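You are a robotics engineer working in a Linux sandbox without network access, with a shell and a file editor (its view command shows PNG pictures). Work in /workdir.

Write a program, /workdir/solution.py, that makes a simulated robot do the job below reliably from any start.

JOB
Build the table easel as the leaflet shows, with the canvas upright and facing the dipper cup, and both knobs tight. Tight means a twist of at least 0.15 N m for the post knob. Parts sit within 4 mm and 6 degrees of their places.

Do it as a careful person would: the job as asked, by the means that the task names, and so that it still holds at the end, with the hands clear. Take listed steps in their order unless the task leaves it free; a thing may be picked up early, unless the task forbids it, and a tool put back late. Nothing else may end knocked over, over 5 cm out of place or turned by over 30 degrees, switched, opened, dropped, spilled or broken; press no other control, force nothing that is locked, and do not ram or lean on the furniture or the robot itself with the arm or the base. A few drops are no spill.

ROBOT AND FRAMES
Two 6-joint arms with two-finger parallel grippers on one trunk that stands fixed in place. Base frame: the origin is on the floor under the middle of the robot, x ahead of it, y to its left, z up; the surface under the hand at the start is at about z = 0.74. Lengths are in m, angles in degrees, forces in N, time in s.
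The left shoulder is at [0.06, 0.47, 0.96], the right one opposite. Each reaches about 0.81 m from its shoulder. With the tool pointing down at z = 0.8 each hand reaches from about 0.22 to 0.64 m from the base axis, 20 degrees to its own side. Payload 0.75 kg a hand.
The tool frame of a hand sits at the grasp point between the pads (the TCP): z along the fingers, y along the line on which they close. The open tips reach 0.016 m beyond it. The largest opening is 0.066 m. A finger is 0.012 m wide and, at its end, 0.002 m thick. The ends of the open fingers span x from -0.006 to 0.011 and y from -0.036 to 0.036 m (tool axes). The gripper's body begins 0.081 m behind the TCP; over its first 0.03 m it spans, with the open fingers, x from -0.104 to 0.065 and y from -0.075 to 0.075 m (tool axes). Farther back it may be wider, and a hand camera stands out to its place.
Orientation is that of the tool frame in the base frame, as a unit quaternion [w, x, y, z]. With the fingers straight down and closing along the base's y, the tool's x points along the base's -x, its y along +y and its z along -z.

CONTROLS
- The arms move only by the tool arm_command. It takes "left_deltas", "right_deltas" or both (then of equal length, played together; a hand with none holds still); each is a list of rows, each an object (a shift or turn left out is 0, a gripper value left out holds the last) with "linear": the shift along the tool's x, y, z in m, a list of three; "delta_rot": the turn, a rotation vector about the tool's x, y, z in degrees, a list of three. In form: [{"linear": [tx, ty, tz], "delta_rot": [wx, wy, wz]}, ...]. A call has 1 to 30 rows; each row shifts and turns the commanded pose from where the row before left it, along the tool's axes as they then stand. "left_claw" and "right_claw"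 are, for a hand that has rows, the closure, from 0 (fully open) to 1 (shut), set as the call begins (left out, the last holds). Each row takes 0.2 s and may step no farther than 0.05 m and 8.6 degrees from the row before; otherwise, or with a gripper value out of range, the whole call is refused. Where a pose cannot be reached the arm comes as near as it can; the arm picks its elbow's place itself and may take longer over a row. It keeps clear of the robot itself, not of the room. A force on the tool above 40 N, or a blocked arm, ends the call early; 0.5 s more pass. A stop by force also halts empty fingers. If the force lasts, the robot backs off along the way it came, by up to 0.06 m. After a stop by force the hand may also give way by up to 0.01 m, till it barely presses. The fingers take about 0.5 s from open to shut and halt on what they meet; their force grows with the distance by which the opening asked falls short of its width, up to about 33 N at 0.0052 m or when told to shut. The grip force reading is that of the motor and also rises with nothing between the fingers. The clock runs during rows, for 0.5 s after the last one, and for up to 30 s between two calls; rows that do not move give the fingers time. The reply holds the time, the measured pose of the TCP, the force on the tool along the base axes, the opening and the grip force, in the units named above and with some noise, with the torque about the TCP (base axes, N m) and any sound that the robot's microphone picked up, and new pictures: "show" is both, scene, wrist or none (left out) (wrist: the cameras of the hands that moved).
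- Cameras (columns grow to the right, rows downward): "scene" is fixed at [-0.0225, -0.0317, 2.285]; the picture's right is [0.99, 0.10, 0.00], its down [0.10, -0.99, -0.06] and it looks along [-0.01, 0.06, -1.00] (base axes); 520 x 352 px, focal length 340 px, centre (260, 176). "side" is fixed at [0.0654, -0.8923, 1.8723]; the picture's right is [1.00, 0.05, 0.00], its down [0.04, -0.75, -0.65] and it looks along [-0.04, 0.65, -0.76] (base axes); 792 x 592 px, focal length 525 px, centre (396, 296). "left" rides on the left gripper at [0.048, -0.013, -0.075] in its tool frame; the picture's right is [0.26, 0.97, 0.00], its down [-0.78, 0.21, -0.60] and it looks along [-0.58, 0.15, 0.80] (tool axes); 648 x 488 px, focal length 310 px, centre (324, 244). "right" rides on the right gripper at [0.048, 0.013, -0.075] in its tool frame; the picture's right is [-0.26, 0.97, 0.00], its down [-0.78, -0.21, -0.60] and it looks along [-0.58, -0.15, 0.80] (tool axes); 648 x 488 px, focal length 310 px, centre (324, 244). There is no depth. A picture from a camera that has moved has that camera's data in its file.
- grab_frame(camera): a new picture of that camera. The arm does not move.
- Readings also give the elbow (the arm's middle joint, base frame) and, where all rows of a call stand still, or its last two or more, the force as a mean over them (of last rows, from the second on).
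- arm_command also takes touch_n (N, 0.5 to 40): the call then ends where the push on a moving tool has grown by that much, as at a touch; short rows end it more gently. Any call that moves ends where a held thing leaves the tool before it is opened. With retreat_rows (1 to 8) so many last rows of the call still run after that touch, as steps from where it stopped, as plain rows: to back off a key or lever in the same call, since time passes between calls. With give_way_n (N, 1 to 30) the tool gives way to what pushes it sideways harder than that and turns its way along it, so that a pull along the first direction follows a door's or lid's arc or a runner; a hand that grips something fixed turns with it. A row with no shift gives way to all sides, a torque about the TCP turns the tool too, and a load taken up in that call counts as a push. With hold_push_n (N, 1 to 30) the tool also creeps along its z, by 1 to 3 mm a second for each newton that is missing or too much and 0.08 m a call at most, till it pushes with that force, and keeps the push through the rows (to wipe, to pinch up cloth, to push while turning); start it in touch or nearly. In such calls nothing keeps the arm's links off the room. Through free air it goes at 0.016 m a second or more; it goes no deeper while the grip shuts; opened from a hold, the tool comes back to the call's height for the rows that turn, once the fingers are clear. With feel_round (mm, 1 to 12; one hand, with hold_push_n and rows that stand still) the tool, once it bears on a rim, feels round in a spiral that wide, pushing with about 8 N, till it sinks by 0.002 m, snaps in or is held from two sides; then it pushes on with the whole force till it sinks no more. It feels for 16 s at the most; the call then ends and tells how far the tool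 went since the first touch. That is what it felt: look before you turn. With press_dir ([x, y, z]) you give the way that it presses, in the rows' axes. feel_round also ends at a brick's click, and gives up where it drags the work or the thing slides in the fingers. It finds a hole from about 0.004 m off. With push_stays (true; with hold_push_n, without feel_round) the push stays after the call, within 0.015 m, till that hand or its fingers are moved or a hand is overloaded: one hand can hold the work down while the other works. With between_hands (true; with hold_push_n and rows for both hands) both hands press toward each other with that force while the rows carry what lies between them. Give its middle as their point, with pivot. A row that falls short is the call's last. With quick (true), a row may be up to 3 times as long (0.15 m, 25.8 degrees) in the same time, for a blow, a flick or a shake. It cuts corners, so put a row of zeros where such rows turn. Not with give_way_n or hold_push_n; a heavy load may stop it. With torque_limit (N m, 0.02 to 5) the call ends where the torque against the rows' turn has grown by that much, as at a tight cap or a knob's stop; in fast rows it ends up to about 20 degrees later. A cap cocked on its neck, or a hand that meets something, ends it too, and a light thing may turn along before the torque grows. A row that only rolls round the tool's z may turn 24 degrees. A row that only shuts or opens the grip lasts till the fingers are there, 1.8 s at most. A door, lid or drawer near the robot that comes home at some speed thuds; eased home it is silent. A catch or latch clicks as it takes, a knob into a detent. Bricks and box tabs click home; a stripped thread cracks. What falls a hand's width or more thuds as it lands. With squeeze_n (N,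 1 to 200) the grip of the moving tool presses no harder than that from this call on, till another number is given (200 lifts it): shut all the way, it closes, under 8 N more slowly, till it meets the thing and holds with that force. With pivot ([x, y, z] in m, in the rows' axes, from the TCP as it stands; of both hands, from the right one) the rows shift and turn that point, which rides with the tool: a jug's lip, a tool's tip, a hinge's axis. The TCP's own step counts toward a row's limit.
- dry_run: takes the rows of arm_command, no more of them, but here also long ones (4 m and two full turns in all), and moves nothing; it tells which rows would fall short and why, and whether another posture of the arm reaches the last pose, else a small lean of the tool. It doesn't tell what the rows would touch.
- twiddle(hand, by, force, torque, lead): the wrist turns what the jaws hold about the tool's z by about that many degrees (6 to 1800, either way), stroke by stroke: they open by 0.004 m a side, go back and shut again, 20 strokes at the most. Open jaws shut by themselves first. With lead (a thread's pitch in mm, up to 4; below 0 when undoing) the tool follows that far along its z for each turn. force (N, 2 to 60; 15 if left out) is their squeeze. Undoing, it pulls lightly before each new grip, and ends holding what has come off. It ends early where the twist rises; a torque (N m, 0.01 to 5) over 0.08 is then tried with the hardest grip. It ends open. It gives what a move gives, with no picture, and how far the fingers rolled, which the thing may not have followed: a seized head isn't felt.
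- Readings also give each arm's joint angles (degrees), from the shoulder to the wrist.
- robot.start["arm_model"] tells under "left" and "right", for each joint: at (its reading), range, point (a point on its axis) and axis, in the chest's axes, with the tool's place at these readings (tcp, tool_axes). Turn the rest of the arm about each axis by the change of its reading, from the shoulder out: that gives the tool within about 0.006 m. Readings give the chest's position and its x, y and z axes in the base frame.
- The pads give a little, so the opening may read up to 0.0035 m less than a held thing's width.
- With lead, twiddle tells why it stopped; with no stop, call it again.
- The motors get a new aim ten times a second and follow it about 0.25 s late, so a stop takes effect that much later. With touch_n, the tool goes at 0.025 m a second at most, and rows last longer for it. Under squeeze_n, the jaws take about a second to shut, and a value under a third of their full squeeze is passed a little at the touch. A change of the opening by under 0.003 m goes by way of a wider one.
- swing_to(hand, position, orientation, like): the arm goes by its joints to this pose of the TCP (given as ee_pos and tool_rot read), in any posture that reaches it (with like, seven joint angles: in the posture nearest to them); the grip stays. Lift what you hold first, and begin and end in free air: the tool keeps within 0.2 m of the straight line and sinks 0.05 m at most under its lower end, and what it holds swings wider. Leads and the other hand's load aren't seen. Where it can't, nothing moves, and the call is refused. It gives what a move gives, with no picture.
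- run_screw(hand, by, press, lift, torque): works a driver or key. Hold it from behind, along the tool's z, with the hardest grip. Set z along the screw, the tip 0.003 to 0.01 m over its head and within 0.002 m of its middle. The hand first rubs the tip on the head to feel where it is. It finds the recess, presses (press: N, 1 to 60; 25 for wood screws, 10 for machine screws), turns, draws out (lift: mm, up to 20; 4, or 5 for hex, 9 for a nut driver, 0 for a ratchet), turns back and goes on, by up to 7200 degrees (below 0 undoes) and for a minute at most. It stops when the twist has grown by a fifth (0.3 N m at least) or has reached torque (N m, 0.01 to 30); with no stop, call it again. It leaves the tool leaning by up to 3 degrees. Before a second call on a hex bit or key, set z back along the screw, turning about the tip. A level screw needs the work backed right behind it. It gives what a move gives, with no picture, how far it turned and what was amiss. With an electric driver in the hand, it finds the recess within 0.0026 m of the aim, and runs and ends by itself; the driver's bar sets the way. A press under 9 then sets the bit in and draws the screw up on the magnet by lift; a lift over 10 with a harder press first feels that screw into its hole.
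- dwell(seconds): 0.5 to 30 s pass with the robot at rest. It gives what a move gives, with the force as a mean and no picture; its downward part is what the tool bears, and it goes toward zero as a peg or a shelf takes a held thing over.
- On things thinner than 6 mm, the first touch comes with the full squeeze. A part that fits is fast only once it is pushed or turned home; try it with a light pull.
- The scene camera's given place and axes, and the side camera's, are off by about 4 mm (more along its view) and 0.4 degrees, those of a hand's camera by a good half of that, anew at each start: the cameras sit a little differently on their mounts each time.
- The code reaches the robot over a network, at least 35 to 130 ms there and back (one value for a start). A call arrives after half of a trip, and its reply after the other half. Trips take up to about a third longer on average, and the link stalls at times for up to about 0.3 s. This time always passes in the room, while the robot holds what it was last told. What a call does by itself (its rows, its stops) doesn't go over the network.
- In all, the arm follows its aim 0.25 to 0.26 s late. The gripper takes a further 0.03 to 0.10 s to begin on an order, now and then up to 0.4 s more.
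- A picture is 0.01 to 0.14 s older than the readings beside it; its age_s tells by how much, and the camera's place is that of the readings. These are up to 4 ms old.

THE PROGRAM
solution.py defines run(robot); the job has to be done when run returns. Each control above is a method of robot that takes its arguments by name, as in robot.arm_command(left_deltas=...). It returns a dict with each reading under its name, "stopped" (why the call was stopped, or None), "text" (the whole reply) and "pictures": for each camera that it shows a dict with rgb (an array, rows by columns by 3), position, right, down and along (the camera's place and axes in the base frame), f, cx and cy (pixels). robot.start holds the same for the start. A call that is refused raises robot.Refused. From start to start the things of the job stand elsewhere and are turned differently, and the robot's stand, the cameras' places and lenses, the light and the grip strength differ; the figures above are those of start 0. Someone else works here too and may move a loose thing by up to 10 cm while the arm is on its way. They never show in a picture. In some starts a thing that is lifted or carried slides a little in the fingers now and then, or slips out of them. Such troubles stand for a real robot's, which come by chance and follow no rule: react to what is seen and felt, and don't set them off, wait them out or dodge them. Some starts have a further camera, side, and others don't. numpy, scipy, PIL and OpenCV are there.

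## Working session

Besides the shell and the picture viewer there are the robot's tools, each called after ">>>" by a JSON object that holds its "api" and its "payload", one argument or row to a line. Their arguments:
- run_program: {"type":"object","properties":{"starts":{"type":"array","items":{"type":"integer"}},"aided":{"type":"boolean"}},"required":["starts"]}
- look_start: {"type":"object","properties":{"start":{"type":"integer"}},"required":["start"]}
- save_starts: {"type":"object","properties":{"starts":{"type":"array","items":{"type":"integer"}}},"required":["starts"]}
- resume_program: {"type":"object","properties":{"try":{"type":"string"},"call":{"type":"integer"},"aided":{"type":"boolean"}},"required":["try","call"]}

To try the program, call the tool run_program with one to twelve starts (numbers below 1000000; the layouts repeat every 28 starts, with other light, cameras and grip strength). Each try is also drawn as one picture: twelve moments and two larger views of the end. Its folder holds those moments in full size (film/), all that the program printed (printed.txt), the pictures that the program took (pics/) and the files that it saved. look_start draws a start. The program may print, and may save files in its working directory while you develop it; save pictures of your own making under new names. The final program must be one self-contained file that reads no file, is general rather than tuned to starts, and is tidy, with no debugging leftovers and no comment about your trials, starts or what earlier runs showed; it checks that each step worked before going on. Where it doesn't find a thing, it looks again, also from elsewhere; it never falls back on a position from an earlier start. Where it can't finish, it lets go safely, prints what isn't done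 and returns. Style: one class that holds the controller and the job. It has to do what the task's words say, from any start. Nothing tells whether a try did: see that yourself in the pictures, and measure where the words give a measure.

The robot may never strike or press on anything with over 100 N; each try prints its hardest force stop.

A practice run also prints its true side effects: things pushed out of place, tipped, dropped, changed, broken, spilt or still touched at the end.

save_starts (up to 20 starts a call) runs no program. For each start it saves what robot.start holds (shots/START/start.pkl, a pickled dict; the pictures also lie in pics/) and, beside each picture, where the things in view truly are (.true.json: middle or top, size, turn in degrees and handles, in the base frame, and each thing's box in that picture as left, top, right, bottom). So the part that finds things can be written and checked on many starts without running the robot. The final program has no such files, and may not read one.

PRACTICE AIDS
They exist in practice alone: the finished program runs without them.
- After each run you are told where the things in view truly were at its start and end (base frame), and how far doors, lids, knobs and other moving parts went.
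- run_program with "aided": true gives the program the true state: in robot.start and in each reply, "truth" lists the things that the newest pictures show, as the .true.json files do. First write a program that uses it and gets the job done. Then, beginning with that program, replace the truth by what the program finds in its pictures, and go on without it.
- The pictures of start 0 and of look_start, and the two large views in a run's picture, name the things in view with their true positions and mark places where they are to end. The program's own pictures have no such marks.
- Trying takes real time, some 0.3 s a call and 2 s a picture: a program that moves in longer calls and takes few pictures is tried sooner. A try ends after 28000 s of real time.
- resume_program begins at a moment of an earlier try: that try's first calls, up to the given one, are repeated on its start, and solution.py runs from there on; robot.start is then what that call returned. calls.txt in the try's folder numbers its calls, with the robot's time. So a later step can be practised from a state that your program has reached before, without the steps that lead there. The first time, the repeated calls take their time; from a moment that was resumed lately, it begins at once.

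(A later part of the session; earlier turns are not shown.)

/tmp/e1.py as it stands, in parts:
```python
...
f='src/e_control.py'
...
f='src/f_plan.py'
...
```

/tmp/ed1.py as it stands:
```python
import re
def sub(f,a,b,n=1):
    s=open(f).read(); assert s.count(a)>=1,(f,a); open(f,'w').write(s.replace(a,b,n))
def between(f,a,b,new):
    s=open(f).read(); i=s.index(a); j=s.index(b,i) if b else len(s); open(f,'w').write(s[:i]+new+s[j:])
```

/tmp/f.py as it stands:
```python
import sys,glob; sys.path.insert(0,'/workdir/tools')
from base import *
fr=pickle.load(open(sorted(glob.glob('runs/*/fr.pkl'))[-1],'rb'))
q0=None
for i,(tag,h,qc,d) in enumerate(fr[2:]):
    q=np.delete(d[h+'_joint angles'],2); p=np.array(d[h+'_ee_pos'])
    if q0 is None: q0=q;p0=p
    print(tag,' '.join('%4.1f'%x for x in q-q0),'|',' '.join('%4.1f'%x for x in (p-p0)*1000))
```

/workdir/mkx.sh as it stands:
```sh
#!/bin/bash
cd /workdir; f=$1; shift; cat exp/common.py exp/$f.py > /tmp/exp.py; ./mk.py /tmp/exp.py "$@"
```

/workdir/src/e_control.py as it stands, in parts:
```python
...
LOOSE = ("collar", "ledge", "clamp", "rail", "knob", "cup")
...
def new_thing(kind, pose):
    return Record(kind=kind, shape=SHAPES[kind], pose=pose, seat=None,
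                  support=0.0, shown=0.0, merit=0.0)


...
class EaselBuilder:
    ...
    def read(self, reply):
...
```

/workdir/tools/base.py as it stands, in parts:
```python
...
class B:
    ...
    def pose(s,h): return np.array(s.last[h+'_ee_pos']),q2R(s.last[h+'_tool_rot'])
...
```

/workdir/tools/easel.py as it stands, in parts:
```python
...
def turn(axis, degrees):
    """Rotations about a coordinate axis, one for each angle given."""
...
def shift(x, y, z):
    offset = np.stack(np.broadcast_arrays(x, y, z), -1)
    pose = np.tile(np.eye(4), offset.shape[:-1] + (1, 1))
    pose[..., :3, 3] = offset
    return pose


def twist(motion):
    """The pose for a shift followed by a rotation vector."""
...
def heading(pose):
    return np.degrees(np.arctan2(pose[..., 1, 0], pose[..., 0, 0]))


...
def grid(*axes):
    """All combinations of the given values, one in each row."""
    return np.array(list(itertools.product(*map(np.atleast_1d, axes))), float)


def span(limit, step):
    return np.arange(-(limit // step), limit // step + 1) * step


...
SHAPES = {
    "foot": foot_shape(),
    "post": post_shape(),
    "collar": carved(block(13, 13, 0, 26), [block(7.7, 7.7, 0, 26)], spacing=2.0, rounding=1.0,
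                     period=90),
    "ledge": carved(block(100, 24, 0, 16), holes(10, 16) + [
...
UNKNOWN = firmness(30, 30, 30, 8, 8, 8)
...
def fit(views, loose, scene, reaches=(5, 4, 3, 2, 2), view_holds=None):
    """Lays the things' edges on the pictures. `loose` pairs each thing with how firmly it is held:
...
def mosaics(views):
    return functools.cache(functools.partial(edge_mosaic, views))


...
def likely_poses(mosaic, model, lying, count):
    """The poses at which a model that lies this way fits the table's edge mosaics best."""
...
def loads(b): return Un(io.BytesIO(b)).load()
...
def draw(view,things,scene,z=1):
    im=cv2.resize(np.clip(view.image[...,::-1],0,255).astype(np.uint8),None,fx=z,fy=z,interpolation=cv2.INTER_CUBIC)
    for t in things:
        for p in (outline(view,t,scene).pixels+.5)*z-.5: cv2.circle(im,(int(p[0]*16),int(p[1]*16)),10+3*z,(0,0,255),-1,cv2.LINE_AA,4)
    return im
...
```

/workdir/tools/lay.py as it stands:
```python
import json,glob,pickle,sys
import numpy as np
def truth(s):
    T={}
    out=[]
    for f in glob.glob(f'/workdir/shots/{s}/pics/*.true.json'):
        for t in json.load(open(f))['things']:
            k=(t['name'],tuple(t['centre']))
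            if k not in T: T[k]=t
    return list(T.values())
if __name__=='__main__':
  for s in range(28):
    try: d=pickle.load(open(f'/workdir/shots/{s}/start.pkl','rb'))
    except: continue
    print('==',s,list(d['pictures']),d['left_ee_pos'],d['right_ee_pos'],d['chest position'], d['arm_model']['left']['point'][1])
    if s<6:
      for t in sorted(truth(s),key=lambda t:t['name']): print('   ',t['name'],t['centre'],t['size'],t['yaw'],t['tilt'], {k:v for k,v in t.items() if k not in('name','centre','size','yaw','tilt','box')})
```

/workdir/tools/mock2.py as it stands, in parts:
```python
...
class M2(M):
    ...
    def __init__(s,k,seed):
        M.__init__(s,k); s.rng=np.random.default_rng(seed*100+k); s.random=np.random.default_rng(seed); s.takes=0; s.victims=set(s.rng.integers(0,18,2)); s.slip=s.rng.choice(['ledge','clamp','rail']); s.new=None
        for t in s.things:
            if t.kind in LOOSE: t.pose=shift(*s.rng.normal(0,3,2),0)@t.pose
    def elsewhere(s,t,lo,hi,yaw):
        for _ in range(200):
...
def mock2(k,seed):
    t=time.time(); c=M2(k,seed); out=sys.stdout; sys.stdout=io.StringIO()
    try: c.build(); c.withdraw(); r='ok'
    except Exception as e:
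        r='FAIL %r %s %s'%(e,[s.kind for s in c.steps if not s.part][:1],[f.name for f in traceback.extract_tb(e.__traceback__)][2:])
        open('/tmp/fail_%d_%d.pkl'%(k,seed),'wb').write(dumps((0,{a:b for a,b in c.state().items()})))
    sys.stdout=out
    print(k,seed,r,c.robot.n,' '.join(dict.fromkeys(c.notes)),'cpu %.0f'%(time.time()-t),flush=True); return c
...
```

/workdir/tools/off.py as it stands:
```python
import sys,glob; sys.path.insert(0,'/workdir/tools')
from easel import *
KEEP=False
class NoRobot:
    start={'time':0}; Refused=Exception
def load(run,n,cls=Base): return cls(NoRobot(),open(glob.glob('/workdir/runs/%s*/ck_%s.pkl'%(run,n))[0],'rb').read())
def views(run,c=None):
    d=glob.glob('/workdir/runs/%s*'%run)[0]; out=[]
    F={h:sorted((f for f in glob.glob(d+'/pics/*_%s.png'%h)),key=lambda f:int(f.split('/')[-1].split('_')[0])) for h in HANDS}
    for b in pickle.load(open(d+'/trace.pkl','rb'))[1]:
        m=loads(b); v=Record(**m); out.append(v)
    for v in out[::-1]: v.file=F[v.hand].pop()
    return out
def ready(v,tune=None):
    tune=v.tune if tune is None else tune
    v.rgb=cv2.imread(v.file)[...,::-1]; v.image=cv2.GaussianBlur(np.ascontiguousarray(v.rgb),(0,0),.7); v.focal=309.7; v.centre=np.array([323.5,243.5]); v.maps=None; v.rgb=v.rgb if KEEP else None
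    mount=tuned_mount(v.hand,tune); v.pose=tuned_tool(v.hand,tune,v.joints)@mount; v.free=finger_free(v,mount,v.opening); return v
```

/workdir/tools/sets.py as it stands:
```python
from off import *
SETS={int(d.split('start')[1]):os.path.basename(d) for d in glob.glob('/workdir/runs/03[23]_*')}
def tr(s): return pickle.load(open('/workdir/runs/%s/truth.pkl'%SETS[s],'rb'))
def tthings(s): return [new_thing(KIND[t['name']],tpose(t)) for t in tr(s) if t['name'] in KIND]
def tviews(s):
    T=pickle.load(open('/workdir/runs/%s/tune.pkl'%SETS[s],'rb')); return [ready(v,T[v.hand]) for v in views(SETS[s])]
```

```bash
cd /workdir; cat tools/virt.py | head -30 | cut -c1-200; ./py - <<'EOF'
from off import *
T=[]
for d in sorted(glob.glob('runs/04[23]_start*')):
    ck=max(int(f.split('_')[-1][:-4]) for f in glob.glob(d+'/ck_*.pkl'))
    n,s=loads(open(d+'/ck_%d.pkl'%ck,'rb').read())
    T+= [a.tune for a in s['arms'].values()]
T=np.array(T); print(T.mean(0)); print(T.std(0)); np.save('tools/tunes.npy',T)
EOF
```

```text
from sets import *
from lay import truth
class V(Base):
    def __init__(s,k):
        s.arms={h:Record(hand=h,tune=np.zeros(18),load=None,joints=PARKED,opening=66,bias=0) for h in HANDS}; s.steps=leaflet_steps(); s.random=np.random.default_rng(0)
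        T=tthings(k) if k in SETS else [new_thing(KIND[t['name']],tpose(t)) for t in truth(k) if t['name'] in KIND]
        s.things=T; g=s.get
        if not g('holder'): a,b=g('post'); P=a.pose.copy(); P[:3,3]=(a.pose[:3,3]+b.pose[:3,3])/2-(0,0,6); T.append(new_thing('holder',P))
        if not g('rest'): T.append(new_thing('rest',g('canvas')[0].pose@shift(0,0,-6)))
        s.foot=g('foot')[0]
        s.front=262 if k in (3,6,8,9,16,20,22,25,26) else {4:176,10:180,11:174,13:178,18:174,19:180}.get(k,min(212,s.extent(X)[0]-10)); s.table_ends=s.fence(); T.append(s.table_ends)
def d(m):
    x=''
    if m.thing.kind in AWKWARD_GRIPS:
        g=AWKWARD_GRIPS[m.thing.kind]; i=np.where(abs(g.tool-m.grip).max((1,2))<1e-9)[0]
        if len(i) and not m.final:
            p=(m.grip@shift(*PAD))[:3,3]; r=untwist(g.pulled[i[0]]); x='*(x%.0f z%.0f t%.0f l%.0f s%.0f)'%(p[0],p[2],np.degrees(np.arcsin(-m.grip[2,0])),r[3],r[5])
    return '%s%s%.0f%s'%(m.thing.kind[:4],m.arm.hand[0].upper(),m.cost,x)
def sim(k):
    c=V(k); o=[]; t0=time.time()
    try:
        c.choose_site(); o.append('site %.0f %.0f %.0f'%(*c.site[:2,3],heading(c.site)))
        for rnd in range(4):
            path,_=c.foot_path(c.site)
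            if rnd and not c.swept(path,c.loose_parts()): break
            for st in c.steps:
                if st.kind in LOOSE and c.candidates(st):
                    m=c.plan_clearing(st,path)
                    if m: o.append('clr:'+d(m)); m.thing.pose=m.goal
        else: o.append('FAIL clear')
[ 0.01 -0.12  0.05  0.04  0.1  -0.45  0.02  0.07 -0.18 -0.02 -0.03 -0.02 -0.    0.02  0.74  0.03  0.03 -0.03]
[0.61 0.33 0.26 2.32 1.36 2.4  1.09 1.14 2.4  0.13 0.1  0.08 0.38 1.42 0.89 0.25 0.32 0.13]
```

```bash
cd /workdir; python3 - <<'EOF'
exec(open('/tmp/ed1.py').read())
sub('tools/mock2.py','''        for t in s.things:
            if t.kind in LOOSE: t.pose=shift(*s.rng.normal(0,3,2),0)@t.pose
''','''        common=shift(*s.rng.normal(0,4,2),0); T=np.load('/workdir/tools/tunes.npy')
        for a in s.arms.values(): a.tune=T[s.rng.integers(len(T))]
        for t in s.things:
            if t.kind!='obstacle': t.pose=common@t.pose
            if t.kind in LOOSE: t.pose=shift(*s.rng.normal(0,1,2),s.rng.normal(0,.7))@t.pose@turn(Z,s.rng.normal(0,1))
''')
EOF
rm -rf /tmp/mk; mkdir /tmp/mk; cp tools/*.py /tmp/mk/; cat py; cat > /tmp/bg.sh <<'EOF'
#!/bin/bash
export OMP_NUM_THREADS=1 OPENBLAS_NUM_THREADS=1
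cd /workdir
for s in "$@"; do for k in $(seq 0 27); do nice -n 19 ./py tools/mock2.py $k:$s 2>&1 | cut -c1-260; done; done
EOF
chmod +x /tmp/bg.sh; rm -rf /tmp/src_044; cp -r src /tmp/src_044; ./mkx.sh full; (setsid nohup /tmp/bg.sh 11 12 13 14 > /tmp/bg.out 2>&1 &)
```

```text
#!/bin/bash
cd /workdir; rm -f view/a.png; PYTHONPATH=$PYTHONPATH:/workdir/tools exec python3 "$@"
```

>>> {"api": "run_program", "payload": {
  "starts": [243,224,225,226,227,228,229,231,232,233,234,237],
  "aided": true
}}

```text
start 243: the program ran to its end; ended at 1620 s after 927 calls; force stops 0; side effects: none; picture: runs/044_start243/film.png
truly, at the start (base frame, m): easel foot middle [0.433, 0.092, 0.759], turned -71.0 degrees; easel post middle [0.504, 0.404, 0.851], turned -98.0 degrees; square collar middle [0.38, 0.42, 0.753], turned 72.0 degrees; easel post middle [0.495, 0.335, 0.851], turned -98.0 degrees; square collar middle [0.265, 0.301, 0.753], turned -112.0 degrees; grooved ledge middle [0.316, 0.439, 0.748], turned 88.0 degrees; landscape canvas middle [0.47, -0.166, 0.791], turned -91.0 degrees; clamp bar middle [0.363, -0.168, 0.748], turned 104.0 degrees; head rail middle [0.209, -0.06, 0.746], turned -88.0 degrees; dipper cup middle [0.271, 0.045, 0.754], turned 175.0 degrees; post knob middle [0.549, -0.157, 0.748], turned -109.0 degrees; post knob middle [0.272, 0.106, 0.748], turned 148.0 degrees; canvas rest middle [0.47, -0.166, 0.748], turned -91.0 degrees; post holder middle [0.5, 0.369, 0.753], turned -98.0 degrees; leaflet middle [0.705, -0.126, 0.873], turned -90.0 degrees
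truly, at the end (base frame, m): easel foot middle [0.348, 0.0, 0.759], turned -105.0 degrees; easel post middle [0.39, 0.071, 0.855], turned 74.0 degrees; square collar middle [0.348, -0.083, 0.791], turned 74.0 degrees; easel post middle [0.348, -0.083, 0.855], turned 73.0 degrees; square collar middle [0.391, 0.072, 0.791], turned -16.0 degrees; grooved ledge middle [0.36, -0.003, 0.812], turned -106.0 degrees; landscape canvas middle [0.369, -0.006, 0.86], turned -106.0 degrees; clamp bar middle [0.369, -0.006, 0.909], turned 75.0 degrees; head rail middle [0.37, -0.005, 0.942], turned -105.0 degrees; dipper cup middle [0.305, 0.012, 0.766], turned -27.0 degrees; post knob middle [0.348, -0.083, 0.956], turned 153.0 degrees; post knob middle [0.39, 0.071, 0.956], turned -129.0 degrees; manikin forearm middle [0.395, -0.51, 0.784], turned -90.0 degrees; manikin forearm middle [0.395, -0.57, 0.784], turned -90.0 degrees; manikin shin middle [0.465, -0.51, 0.786], turned -90.0 degrees
The easel is built.

start 224: the program ran to its end; ended at 1421 s after 845 calls; force stops 0; side effects: none; picture: runs/044_start224/film.png
truly, at the start (base frame, m): easel foot middle [0.54, -0.014, 0.759], turned 92.0 degrees; easel post middle [0.609, 0.274, 0.851], turned -75.0 degrees; square collar middle [0.265, 0.368, 0.753], turned 90.0 degrees; easel post middle [0.627, 0.207, 0.851], turned -75.0 degrees; square collar middle [0.513, 0.167, 0.753], turned -35.0 degrees; grooved ledge middle [0.335, 0.044, 0.748], turned -13.0 degrees; landscape canvas middle [0.568, -0.229, 0.791], turned -82.0 degrees; clamp bar middle [0.336, -0.156, 0.748], turned -90.0 degrees; head rail middle [0.257, -0.156, 0.746], turned 97.0 degrees; dipper cup middle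 [0.348, 0.252, 0.754], turned -31.0 degrees; post knob middle [0.463, -0.17, 0.748], turned 167.0 degrees; post knob middle [0.406, -0.151, 0.748], turned -161.0 degrees; post holder middle [0.618, 0.24, 0.753], turned -75.0 degrees
truly, at the end (base frame, m): easel foot middle [0.335, 0.005, 0.759], turned -89.0 degrees; easel post middle [0.356, 0.085, 0.855], turned -180.0 degrees; square collar middle [0.356, 0.085, 0.791], turned -90.0 degrees; easel post middle [0.357, -0.075, 0.855], turned 179.0 degrees; square collar middle [0.357, -0.075, 0.791], turned 0.0 degrees; grooved ledge middle [0.347, 0.005, 0.812], turned -90.0 degrees; landscape canvas middle [0.357, 0.005, 0.86], turned -90.0 degrees; clamp bar middle [0.357, 0.005, 0.909], turned 90.0 degrees; head rail middle [0.357, 0.005, 0.942], turned 90.0 degrees; dipper cup middle [0.291, 0.004, 0.766], turned -40.0 degrees; post knob middle [0.357, -0.074, 0.956], turned 64.0 degrees; post knob middle [0.356, 0.085, 0.956], turned 1.0 degrees
The easel is built.

start 225: the program ran to its end; ended at 1530 s after 876 calls; force stops 0; side effects: none; picture: runs/044_start225/film.png
truly, at the start (base frame, m): easel foot middle [0.443, 0.043, 0.759], turned -89.0 degrees; easel post middle [0.511, 0.359, 0.851], turned -100.0 degrees; square collar middle [0.673, 0.261, 0.753], turned 124.0 degrees; easel post middle [0.499, 0.29, 0.851], turned -100.0 degrees; square collar middle [0.592, 0.185, 0.753], turned 128.0 degrees; grooved ledge middle [0.374, 0.399, 0.748], turned -91.0 degrees; landscape canvas middle [0.508, -0.146, 0.791], turned -73.0 degrees; clamp bar middle [0.368, -0.194, 0.748], turned -96.0 degrees; head rail middle [0.289, -0.165, 0.746], turned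 96.0 degrees; dipper cup middle [0.288, 0.088, 0.754], turned 148.0 degrees; post knob middle [0.585, 0.032, 0.748], turned -165.0 degrees; post knob middle [0.515, -0.34, 0.748], turned 47.0 degrees; canvas rest middle [0.508, -0.146, 0.748], turned -73.0 degrees; post holder middle [0.505, 0.325, 0.753], turned -100.0 degrees; leaflet middle [0.759, -0.028, 0.873], turned -84.0 degrees
truly, at the end (base frame, m): easel foot middle [0.339, 0.007, 0.759], turned -89.0 degrees; easel post middle [0.362, -0.072, 0.855], turned -91.0 degrees; square collar middle [0.36, 0.088, 0.791], turned 180.0 degrees; easel post middle [0.36, 0.087, 0.855], turned -90.0 degrees; square collar middle [0.362, -0.072, 0.791], turned -180.0 degrees; grooved ledge middle [0.351, 0.008, 0.812], turned -89.0 degrees; landscape canvas middle [0.361, 0.008, 0.86], turned -90.0 degrees; clamp bar middle [0.361, 0.008, 0.909], turned -89.0 degrees; head rail middle [0.361, 0.008, 0.942], turned 91.0 degrees; dipper cup middle [0.294, 0.006, 0.766], turned 131.0 degrees; post knob middle [0.36, 0.087, 0.956], turned 3.0 degrees; post knob middle [0.362, -0.072, 0.956], turned 144.0 degrees
The easel is built.

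start 226: the program ran to its end; ended at 1271 s after 768 calls; force stops 0; side effects: none; picture: runs/044_start226/film.png
truly, at the start (base frame, m): easel foot middle [0.369, 0.048, 0.759], turned -103.0 degrees; easel post middle [0.58, 0.251, 0.851], turned -107.0 degrees; square collar middle [0.46, 0.269, 0.753], turned -157.0 degrees; easel post middle [0.559, 0.184, 0.851], turned -107.0 degrees; square collar middle [0.376, 0.229, 0.753], turned -143.0 degrees; grooved ledge middle [0.377, 0.399, 0.748], turned 48.0 degrees; landscape canvas middle [0.519, -0.185, 0.791], turned -92.0 degrees; clamp bar middle [0.473, -0.321, 0.748], turned 163.0 degrees; head rail middle [0.286, -0.153, 0.746], turned -171.0 degrees; dipper cup middle [0.224, 0.194, 0.754], turned 30.0 degrees; post knob middle [0.526, -0.068, 0.748], turned 117.0 degrees; post knob middle [0.515, -0.015, 0.748], turned -76.0 degrees; post holder middle [0.569, 0.218, 0.753], turned -107.0 degrees; canvas rest middle [0.519, -0.185, 0.748], turned -92.0 degrees; leaflet middle [0.704, -0.105, 0.873], turned -87.0 degrees; long frame moulding middle [0.37, 0.641, 0.751], turned -2.0 degrees
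truly, at the end (base frame, m): easel foot middle [0.339, 0.002, 0.759], turned -90.0 degrees; easel post middle [0.362, 0.081, 0.855], turned 178.0 degrees; square collar middle [0.362, 0.081, 0.791], turned -91.0 degrees; easel post middle [0.361, -0.078, 0.855], turned 178.0 degrees; square collar middle [0.361, -0.079, 0.791], turned -1.0 degrees; grooved ledge middle [0.351, 0.002, 0.812], turned -91.0 degrees; landscape canvas middle [0.362, 0.002, 0.86], turned -91.0 degrees; clamp bar middle [0.362, 0.001, 0.909], turned 90.0 degrees; head rail middle [0.362, 0.001, 0.942], turned 90.0 degrees; dipper cup middle [0.296, 0.003, 0.766], turned -158.0 degrees; post knob middle [0.361, -0.078, 0.956], turned -66.0 degrees; post knob middle [0.362, 0.081, 0.956], turned -4.0 degrees; manikin forearm middle [0.395, -0.56, 0.784], turned -90.0 degrees
Looking again: the rail is not where it was.
The easel is built.

start 227: the program ran to its end; ended at 1592 s after 914 calls; force stops 0; side effects: none; picture: runs/044_start227/film.png
truly, at the start (base frame, m): easel foot middle [0.57, 0.024, 0.759], turned -84.0 degrees; easel post middle [0.59, 0.298, 0.851], turned -84.0 degrees; square collar middle [0.508, 0.336, 0.753], turned -13.0 degrees; easel post middle [0.598, 0.228, 0.851], turned -84.0 degrees; square collar middle [0.371, 0.13, 0.753], turned 59.0 degrees; grooved ledge middle [0.379, 0.313, 0.748], turned 61.0 degrees; landscape canvas middle [0.589, -0.217, 0.791], turned -72.0 degrees; clamp bar middle [0.322, -0.292, 0.748], turned -71.0 degrees; head rail middle [0.418, -0.178, 0.746], turned 93.0 degrees; dipper cup middle [0.388, -0.034, 0.754], turned -76.0 degrees; post knob middle [0.305, -0.09, 0.748], turned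 98.0 degrees; post knob middle [0.664, -0.225, 0.748], turned 2.0 degrees; post holder middle [0.594, 0.263, 0.753], turned -84.0 degrees
truly, at the end (base frame, m): easel foot middle [0.342, 0.003, 0.759], turned -91.0 degrees; easel post middle [0.365, 0.083, 0.855], turned 178.0 degrees; square collar middle [0.366, 0.083, 0.791], turned -91.0 degrees; easel post middle [0.363, -0.077, 0.855], turned 178.0 degrees; square collar middle [0.363, -0.077, 0.791], turned 89.0 degrees; grooved ledge middle [0.354, 0.003, 0.812], turned -91.0 degrees; landscape canvas middle [0.364, 0.003, 0.86], turned -91.0 degrees; clamp bar middle [0.364, 0.003, 0.909], turned 89.0 degrees; head rail middle [0.365, 0.003, 0.942], turned -91.0 degrees; dipper cup middle [0.298, 0.004, 0.766], turned -83.0 degrees; post knob middle [0.365, 0.083, 0.956], turned 1.0 degrees; post knob middle [0.363, -0.077, 0.956], turned 165.0 degrees
   STOPPED 581 swing_to stopped (right hand): the held thing left the tool; the commanded pose is now the meas
Looking again: the rail slipped out of the fingers.
The easel is built.

start 228: the program ran to its end; ended at 1516 s after 849 calls; force stops 0; side effects: none; picture: runs/044_start228/film.png
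truly, at the start (base frame, m): easel foot middle [0.416, 0.017, 0.759], turned -93.0 degrees; easel post middle [0.436, 0.312, 0.851], turned -96.0 degrees; square collar middle [0.525, 0.222, 0.753], turned 107.0 degrees; easel post middle [0.429, 0.242, 0.851], turned -96.0 degrees; square collar middle [0.256, 0.269, 0.753], turned -84.0 degrees; grooved ledge middle [0.531, 0.395, 0.748], turned -176.0 degrees; landscape canvas middle [0.382, -0.222, 0.791], turned -104.0 degrees; clamp bar middle [0.286, -0.305, 0.748], turned 86.0 degrees; head rail middle [0.221, -0.195, 0.746], turned -87.0 degrees; dipper cup middle [0.286, 0.15, 0.754], turned -8.0 degrees; post knob middle [0.55, -0.196, 0.748], turned 68.0 degrees; post knob middle [0.283, 0.03, 0.748], turned -137.0 degrees; canvas rest middle [0.382, -0.222, 0.748], turned -104.0 degrees; post holder middle [0.433, 0.277, 0.753], turned -96.0 degrees
truly, at the end (base frame, m): easel foot middle [0.347, 0.006, 0.759], turned -88.0 degrees; easel post middle [0.367, 0.086, 0.855], turned 91.0 degrees; square collar middle [0.371, -0.074, 0.791], turned 2.0 degrees; easel post middle [0.372, -0.073, 0.855], turned -180.0 degrees; square collar middle [0.367, 0.087, 0.791], turned 92.0 degrees; grooved ledge middle [0.359, 0.006, 0.812], turned -88.0 degrees; landscape canvas middle [0.369, 0.007, 0.86], turned -89.0 degrees; clamp bar middle [0.369, 0.006, 0.909], turned -88.0 degrees; head rail middle [0.369, 0.006, 0.942], turned -88.0 degrees; dipper cup middle [0.304, 0.005, 0.766], turned 67.0 degrees; post knob middle [0.372, -0.073, 0.956], turned -22.0 degrees; post knob middle [0.367, 0.086, 0.956], turned -62.0 degrees; manikin forearm middle [0.395, -0.56, 0.784], turned -90.0 degrees
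The easel is built.

start 229: the program ran to its end; ended at 1402 s after 810 calls; force stops 0; side effects: none; picture: runs/044_start229/film.png
truly, at the start (base frame, m): easel foot middle [0.411, 0.011, 0.759], turned 178.0 degrees; easel post middle [0.657, 0.216, 0.851], turned -81.0 degrees; square collar middle [0.595, 0.016, 0.753], turned -18.0 degrees; easel post middle [0.667, 0.147, 0.851], turned -81.0 degrees; square collar middle [0.249, 0.198, 0.753], turned 64.0 degrees; grooved ledge middle [0.464, 0.374, 0.748], turned -89.0 degrees; landscape canvas middle [0.439, -0.276, 0.791], turned -109.0 degrees; clamp bar middle [0.511, -0.115, 0.748], turned 178.0 degrees; head rail middle [0.351, -0.324, 0.746], turned -91.0 degrees; dipper cup middle [0.341, 0.161, 0.754], turned -79.0 degrees; post knob middle [0.247, 0.048, 0.748], turned -54.0 degrees; post knob middle [0.536, -0.2, 0.748], turned 110.0 degrees; canvas rest middle [0.439, -0.276, 0.748], turned -109.0 degrees; leaflet middle [0.744, -0.157, 0.873], turned -96.0 degrees
truly, at the end (base frame, m): easel foot middle [0.347, 0.002, 0.759], turned -91.0 degrees; easel post middle [0.368, -0.078, 0.855], turned 177.0 degrees; square collar middle [0.367, -0.078, 0.791], turned 89.0 degrees; easel post middle [0.371, 0.082, 0.855], turned 178.0 degrees; square collar middle [0.371, 0.082, 0.791], turned 179.0 degrees; grooved ledge middle [0.359, 0.002, 0.812], turned -91.0 degrees; landscape canvas middle [0.37, 0.001, 0.86], turned -91.0 degrees; clamp bar middle [0.369, 0.001, 0.909], turned -91.0 degrees; head rail middle [0.37, 0.001, 0.942], turned 89.0 degrees; dipper cup middle [0.303, 0.003, 0.766], turned -15.0 degrees; post knob middle [0.371, 0.082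, 0.956], turned 24.0 degrees; post knob middle [0.368, -0.078, 0.956], turned 14.0 degrees
The easel is built.

start 231: the program ran to its end; ended at 1465 s after 844 calls; force stops 0; side effects: none; picture: runs/044_start231/film.png
truly, at the start (base frame, m): easel foot middle [0.437, -0.027, 0.759], turned -98.0 degrees; easel post middle [0.52, 0.214, 0.851], turned -85.0 degrees; square collar middle [0.317, 0.239, 0.753], turned -100.0 degrees; easel post middle [0.527, 0.144, 0.851], turned -85.0 degrees; square collar middle [0.669, 0.093, 0.753], turned 161.0 degrees; grooved ledge middle [0.573, -0.069, 0.748], turned 89.0 degrees; landscape canvas middle [0.544, -0.256, 0.791], turned -85.0 degrees; clamp bar middle [0.37, -0.299, 0.748], turned -107.0 degrees; head rail middle [0.24, -0.121, 0.746], turned 95.0 degrees; dipper cup middle [0.333, 0.179, 0.754], turned -64.0 degrees; post knob middle [0.276, 0.023, 0.748], turned -166.0 degrees; post knob middle [0.269, -0.329, 0.748], turned -164.0 degrees; post holder middle [0.523, 0.179, 0.753], turned -85.0 degrees
truly, at the end (base frame, m): easel foot middle [0.344, 0.001, 0.759], turned -89.0 degrees; easel post middle [0.365, 0.081, 0.855], turned -180.0 degrees; square collar middle [0.365, 0.081, 0.791], turned 1.0 degrees; easel post middle [0.368, -0.079, 0.855], turned 179.0 degrees; square collar middle [0.368, -0.079, 0.791], turned 1.0 degrees; grooved ledge middle [0.356, 0.001, 0.812], turned -89.0 degrees; landscape canvas middle [0.366, 0.001, 0.86], turned -89.0 degrees; clamp bar middle [0.367, 0.001, 0.909], turned 91.0 degrees; head rail middle [0.367, 0.001, 0.942], turned -89.0 degrees; dipper cup middle [0.3, 0.001, 0.766], turned -77.0 degrees;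 post knob middle [0.365, 0.081, 0.956], turned 80.0 degrees; post knob middle [0.368, -0.079, 0.956], turned 11.0 degrees
The easel is built.

start 232: the program ran to its end; ended at 1509 s after 882 calls; force stops 0; side effects: none; picture: runs/044_start232/film.png
truly, at the start (base frame, m): easel foot middle [0.517, -0.046, 0.759], turned -92.0 degrees; easel post middle [0.542, 0.268, 0.851], turned -79.0 degrees; square collar middle [0.65, 0.199, 0.753], turned 40.0 degrees; easel post middle [0.554, 0.199, 0.851], turned -79.0 degrees; square collar middle [0.335, 0.271, 0.753], turned -9.0 degrees; grooved ledge middle [0.359, 0.127, 0.748], turned -96.0 degrees; landscape canvas middle [0.595, -0.325, 0.791], turned -62.0 degrees; clamp bar middle [0.423, -0.339, 0.748], turned -76.0 degrees; head rail middle [0.321, -0.229, 0.746], turned -88.0 degrees; dipper cup middle [0.434, 0.152, 0.754], turned 45.0 degrees; post knob middle [0.577, -0.215, 0.748], turned -107.0 degrees; post knob middle [0.645, -0.069, 0.748], turned -49.0 degrees; post holder middle [0.548, 0.234, 0.753], turned -79.0 degrees; canvas rest middle [0.595, -0.325, 0.748], turned -62.0 degrees
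truly, at the end (base frame, m): easel foot middle [0.349, -0.001, 0.759], turned -89.0 degrees; easel post middle [0.369, 0.08, 0.855], turned 180.0 degrees; square collar middle [0.372, -0.08, 0.791], turned -179.0 degrees; easel post middle [0.372, -0.08, 0.855], turned 179.0 degrees; square collar middle [0.369, 0.08, 0.791], turned 91.0 degrees; grooved ledge middle [0.361, 0.0, 0.812], turned -89.0 degrees; landscape canvas middle [0.371, 0.0, 0.86], turned -89.0 degrees; clamp bar middle [0.371, 0.0, 0.909], turned 91.0 degrees; head rail middle [0.372, 0.0, 0.942], turned 91.0 degrees; dipper cup middle [0.304, -0.001, 0.766], turned 129.0 degrees; post knob middle [0.372, -0.08, 0.956], turned 160.0 degrees; post knob middle [0.369, 0.08, 0.956], turned -167.0 degrees
The easel is built.

start 233: the program ran to its end; ended at 1598 s after 930 calls; force stops 0; side effects: none; picture: runs/044_start233/film.png
truly, at the start (base frame, m): easel foot middle [0.503, 0.087, 0.759], turned -82.0 degrees; easel post middle [0.506, 0.33, 0.851], turned -95.0 degrees; square collar middle [0.408, 0.364, 0.753], turned -71.0 degrees; easel post middle [0.5, 0.26, 0.851], turned -95.0 degrees; square collar middle [0.337, 0.14, 0.753], turned 120.0 degrees; grooved ledge middle [0.301, 0.283, 0.748], turned -92.0 degrees; landscape canvas middle [0.564, -0.243, 0.791], turned -108.0 degrees; clamp bar middle [0.457, -0.22, 0.748], turned 83.0 degrees; head rail middle [0.346, -0.122, 0.746], turned -76.0 degrees; dipper cup middle [0.305, 0.022, 0.754], turned 145.0 degrees; post knob middle [0.38, 0.049, 0.748], turned 164.0 degrees; post knob middle [0.482, -0.088, 0.748], turned 77.0 degrees; post holder middle [0.503, 0.295, 0.753], turned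 -95.0 degrees; canvas rest middle [0.564, -0.243, 0.748], turned -108.0 degrees
truly, at the end (base frame, m): easel foot middle [0.345, 0.014, 0.759], turned -87.0 degrees; easel post middle [0.363, 0.095, 0.855], turned 92.0 degrees; square collar middle [0.364, 0.095, 0.791], turned -87.0 degrees; easel post middle [0.371, -0.065, 0.855], turned -179.0 degrees; square collar middle [0.371, -0.065, 0.791], turned -87.0 degrees; grooved ledge middle [0.357, 0.015, 0.812], turned -87.0 degrees; landscape canvas middle [0.367, 0.015, 0.86], turned -87.0 degrees; clamp bar middle [0.367, 0.015, 0.909], turned -87.0 degrees; head rail middle [0.368, 0.015, 0.942], turned 93.0 degrees; dipper cup middle [0.301, 0.012, 0.766], turned 48.0 degrees; post knob middle [0.363, 0.095, 0.956], turned -113.0 degrees; post knob middle [0.371, -0.065, 0.956], turned -21.0 degrees
   STOPPED 428 swing_to stopped (left hand): the held thing left the tool; the commanded pose is now the measu
Looking again: the ledge slipped out of the fingers.
   STOPPED 474 arm_command stopped in row 9 (left hand): the held thing left the tool; the commanded pose is n
Looking again: the ledge slipped out of the fingers.
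The easel is built.

start 234: the program ran to its end; ended at 1499 s after 839 calls; force stops 0; side effects: none; picture: runs/044_start234/film.png
truly, at the start (base frame, m): easel foot middle [0.458, 0.017, 0.759], turned 178.0 degrees; easel post middle [0.452, 0.266, 0.851], turned -75.0 degrees; square collar middle [0.553, 0.259, 0.753], turned -69.0 degrees; easel post middle [0.47, 0.198, 0.851], turned -75.0 degrees; square collar middle [0.421, -0.122, 0.753], turned 119.0 degrees; grooved ledge middle [0.251, 0.175, 0.748], turned -105.0 degrees; landscape canvas middle [0.512, -0.332, 0.791], turned -93.0 degrees; clamp bar middle [0.419, -0.189, 0.748], turned 173.0 degrees; head rail middle [0.317, -0.339, 0.746], turned -91.0 degrees; dipper cup middle [0.258, 0.03, 0.754], turned 25.0 degrees; post knob middle [0.29, -0.124, 0.748], turned 56.0 degrees; post knob middle [0.425, -0.288, 0.748], turned 133.0 degrees; canvas rest middle [0.512, -0.332, 0.748], turned -93.0 degrees; post holder middle [0.461, 0.232, 0.753], turned -75.0 degrees; leaflet middle [0.708, -0.207, 0.873], turned -94.0 degrees
truly, at the end (base frame, m): easel foot middle [0.343, -0.001, 0.759], turned -90.0 degrees; easel post middle [0.364, 0.079, 0.855], turned -180.0 degrees; square collar middle [0.364, 0.079, 0.791], turned 0.0 degrees; easel post middle [0.365, -0.081, 0.855], turned 179.0 degrees; square collar middle [0.365, -0.081, 0.791], turned 0.0 degrees; grooved ledge middle [0.355, -0.001, 0.812], turned -90.0 degrees; landscape canvas middle [0.364, -0.001, 0.86], turned -90.0 degrees; clamp bar middle [0.364, -0.001, 0.909], turned -90.0 degrees; head rail middle [0.364, -0.001, 0.942], turned 90.0 degrees; dipper cup middle [0.298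, -0.001, 0.766], turned -163.0 degrees; post knob middle [0.364, 0.078, 0.956], turned 50.0 degrees; post knob middle [0.365, -0.081, 0.956], turned 126.0 degrees
The easel is built.

start 237: the program ran to its end; ended at 36 s after 26 calls; force stops 0; side effects: none; picture: runs/044_start237/film.png
truly, at the start (base frame, m): easel foot middle [0.462, -0.001, 0.759], turned 82.0 degrees; easel post middle [0.527, 0.264, 0.851], turned -61.0 degrees; square collar middle [0.33, 0.412, 0.753], turned 0.0 degrees; easel post middle [0.561, 0.203, 0.851], turned -61.0 degrees; square collar middle [0.378, 0.242, 0.753], turned 64.0 degrees; grooved ledge middle [0.265, 0.271, 0.748], turned -53.0 degrees; landscape canvas middle [0.463, -0.255, 0.791], turned -72.0 degrees; clamp bar middle [0.317, -0.225, 0.748], turned -106.0 degrees; head rail middle [0.224, 0.014, 0.746], turned -94.0 degrees; dipper cup middle [0.325, 0.028, 0.754], turned 24.0 degrees; post knob middle [0.32, 0.102, 0.748], turned -109.0 degrees; post knob middle [0.198, -0.256, 0.748], turned 137.0 degrees; canvas rest middle [0.463, -0.255, 0.748], turned -72.0 degrees; leaflet middle [0.687, -0.144, 0.873], turned -86.0 degrees; post holder middle [0.544, 0.234, 0.753], turned -61.0 degrees
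truly, at the end (base frame, m): easel foot middle [0.462, -0.001, 0.759], turned 82.0 degrees; easel post middle [0.527, 0.264, 0.851], turned -61.0 degrees; square collar middle [0.33, 0.412, 0.753], turned 0.0 degrees; easel post middle [0.561, 0.203, 0.851], turned -61.0 degrees; square collar middle [0.378, 0.242, 0.753], turned 64.0 degrees; grooved ledge middle [0.265, 0.271, 0.748], turned -53.0 degrees; landscape canvas middle [0.463, -0.255, 0.791], turned -72.0 degrees; clamp bar middle [0.317, -0.225, 0.748], turned -106.0 degrees; head rail middle [0.224, 0.014, 0.746], turned -94.0 degrees; dipper cup middle [0.325, 0.028, 0.754], turned 24.0 degrees; post knob middle [0.32, 0.102, 0.748], turned -109.0 degrees; post knob middle [0.198, -0.256, 0.748], turned 137.0 degrees; manikin forearm middle [0.395, -0.56, 0.784], turned -90.0 degrees
Stopped: the easel's foot was not found.
Not done: post, post, collar, collar, ledge, canvas, clamp, rail, knob, knob, cup.
```

```bash
cd /workdir; wc -l /tmp/bg.out; grep -v " ok " /tmp/bg.out | cut -c1-260; cat > /tmp/x1.py <<'EOF'
from off import *
V=[ready(v) for v in views('044_start237')]
ims=[]
for v in V:
    out=[]; best=None
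    for m,pose in likely_poses(mosaics([v]),SHAPES['foot'],np.eye(4),4):
        foot=new_thing('foot',pose); P=v.pose
        fit([v],[(foot,UNKNOWN)],[],(8,6,4,3,2,2)); out.append('%.2f %s %.0f -> %.2f/%.0f'%(m,pose[:2,3],heading(pose),foot.support,foot.shown))
        if best is None or foot.support>best.support: best=foot
        v.pose=P
    print(v.n,v.hand,v.pose[:3,3].round(0),out)
    ims.append(cv2.resize(draw(v,[best],[]),None,fx=.7,fy=.7,interpolation=cv2.INTER_AREA))
ims=(ims+[0*ims[0]]*6)[:6]
cv2.imwrite('view/a.png',np.vstack([np.hstack(ims[:3]),np.hstack(ims[3:])]))
EOF
./py /tmp/x1.py; cp view/a.png view/b.png
```

```text
1 /tmp/bg.out
bash: line 35: setsid: command not found
7 left [ 319.  188. 1085.] ['0.60 [468.  16.] 75 -> 0.63/134', '0.42 [426.  30.] -104 -> 0.36/137', '0.27 [606. -56.] -106 -> 0.38/107', '0.27 [650. -66.] 81 -> 0.40/106']
12 left [ 478.  106. 1084.] ['0.53 [470.  24.] 77 -> 0.53/124', '0.41 [428.  36.] -102 -> 0.42/123', '0.30 [600. -50.] -109 -> 0.37/162', '0.26 [386.  62.] 170 -> 0.13/155']
16 left [ 399.    9. 1086.] ['0.39 [476.   2.] 77 -> 0.90/80', '0.30 [434.  14.] -102 -> 0.66/115', '0.29 [336.  -2.] 172 -> 0.26/162', '0.28 [ 430. -154.] 70 -> 0.27/146']
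20 left [ 408.  126. 1112.] ['0.31 [474.  18.] 82 -> 0.89/69', '0.26 [420.  30.] -106 -> 0.69/82', '0.25 [314.  82.] -173 -> 0.15/157', '0.24 [318. 112.] -180 -> 0.15/150']
22 left [ 372.   43. 1111.] ['0.45 [478.   6.] 77 -> 0.89/96', '0.29 [430.  18.] -101 -> 0.61/97', '0.28 [330. 248.] -11 -> 0.22/158', '0.26 [324. 112.] 166 -> 0.22/129']
24 left [ 499.  124. 1111.] ['0.54 [472.  36.] 77 -> 0.53/138', '0.40 [430.  46.] -102 -> 0.38/120', '0.29 [532.  24.] 77 -> 0.41/161', '0.26 [480.  74.] 75 -> 0.25/136']
```

View /workdir/view/b.png

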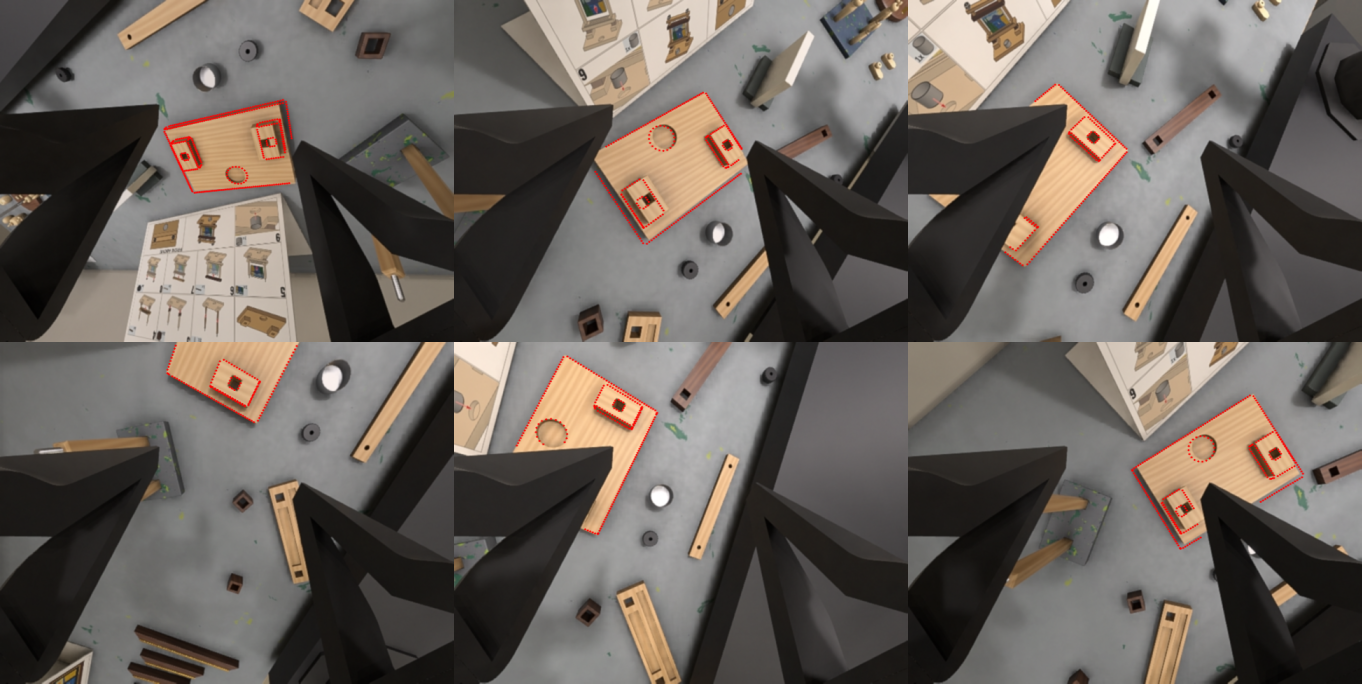

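```bash
cd /workdir; (nohup /tmp/bg.sh 11 12 13 14 15 16 > /tmp/bg.out 2>&1 &) ; sleep 1; echo started
```

```text
started
```

```bash
cd /workdir; cat > /tmp/x2.py <<'EOF'
from off import *
import sys
def multi(v,pose,L):
    feet=[new_thing('foot',pose@twist(l)) for l in L]
    for f in feet: fit([v],[(f,UNKNOWN)],[],(8,6,4,3,2,2))
    return feet
for run in sys.argv[1:]:
  try: V=views(run)
  except Exception as e: print(run,e); continue
  first_cal=min([int(l.split()[0][1:]) for l in open('runs/%s/log.txt'%run) if 'calib' in l] or [99])
  for v in [ready(v) for v in V if v.n<=first_cal]:
    out=[]
    for m,pose in likely_poses(mosaics([v]),SHAPES['foot'],np.eye(4),2):
        t=time.process_time()
        F=multi(v,pose,sorted(grid(0,0,0,span(5,5),span(5,5),0),key=norm))
        b=max(F,key=lambda f:f.support)
        out.append(' '.join('%.0f'%(100*f.support) for f in F)+' /%.0f'%b.shown)
    print(run[4:],v.n,v.hand[0],out,flush=True)
EOF
./py /tmp/x2.py 044_start237 $(ls runs | grep -E "^044" | grep -v 237)
```

```text
Traceback (most recent call last):
  File "/tmp/x2.py", line 10, in <module>
    first_cal=min([int(l.split()[0][1:]) for l in open('runs/%s/log.txt'%run) if 'calib' in l] or [99])
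                   ~~~^^^^^^^^^^^^^^^^^^
ValueError: invalid literal for int() with base 10: 'f'
```

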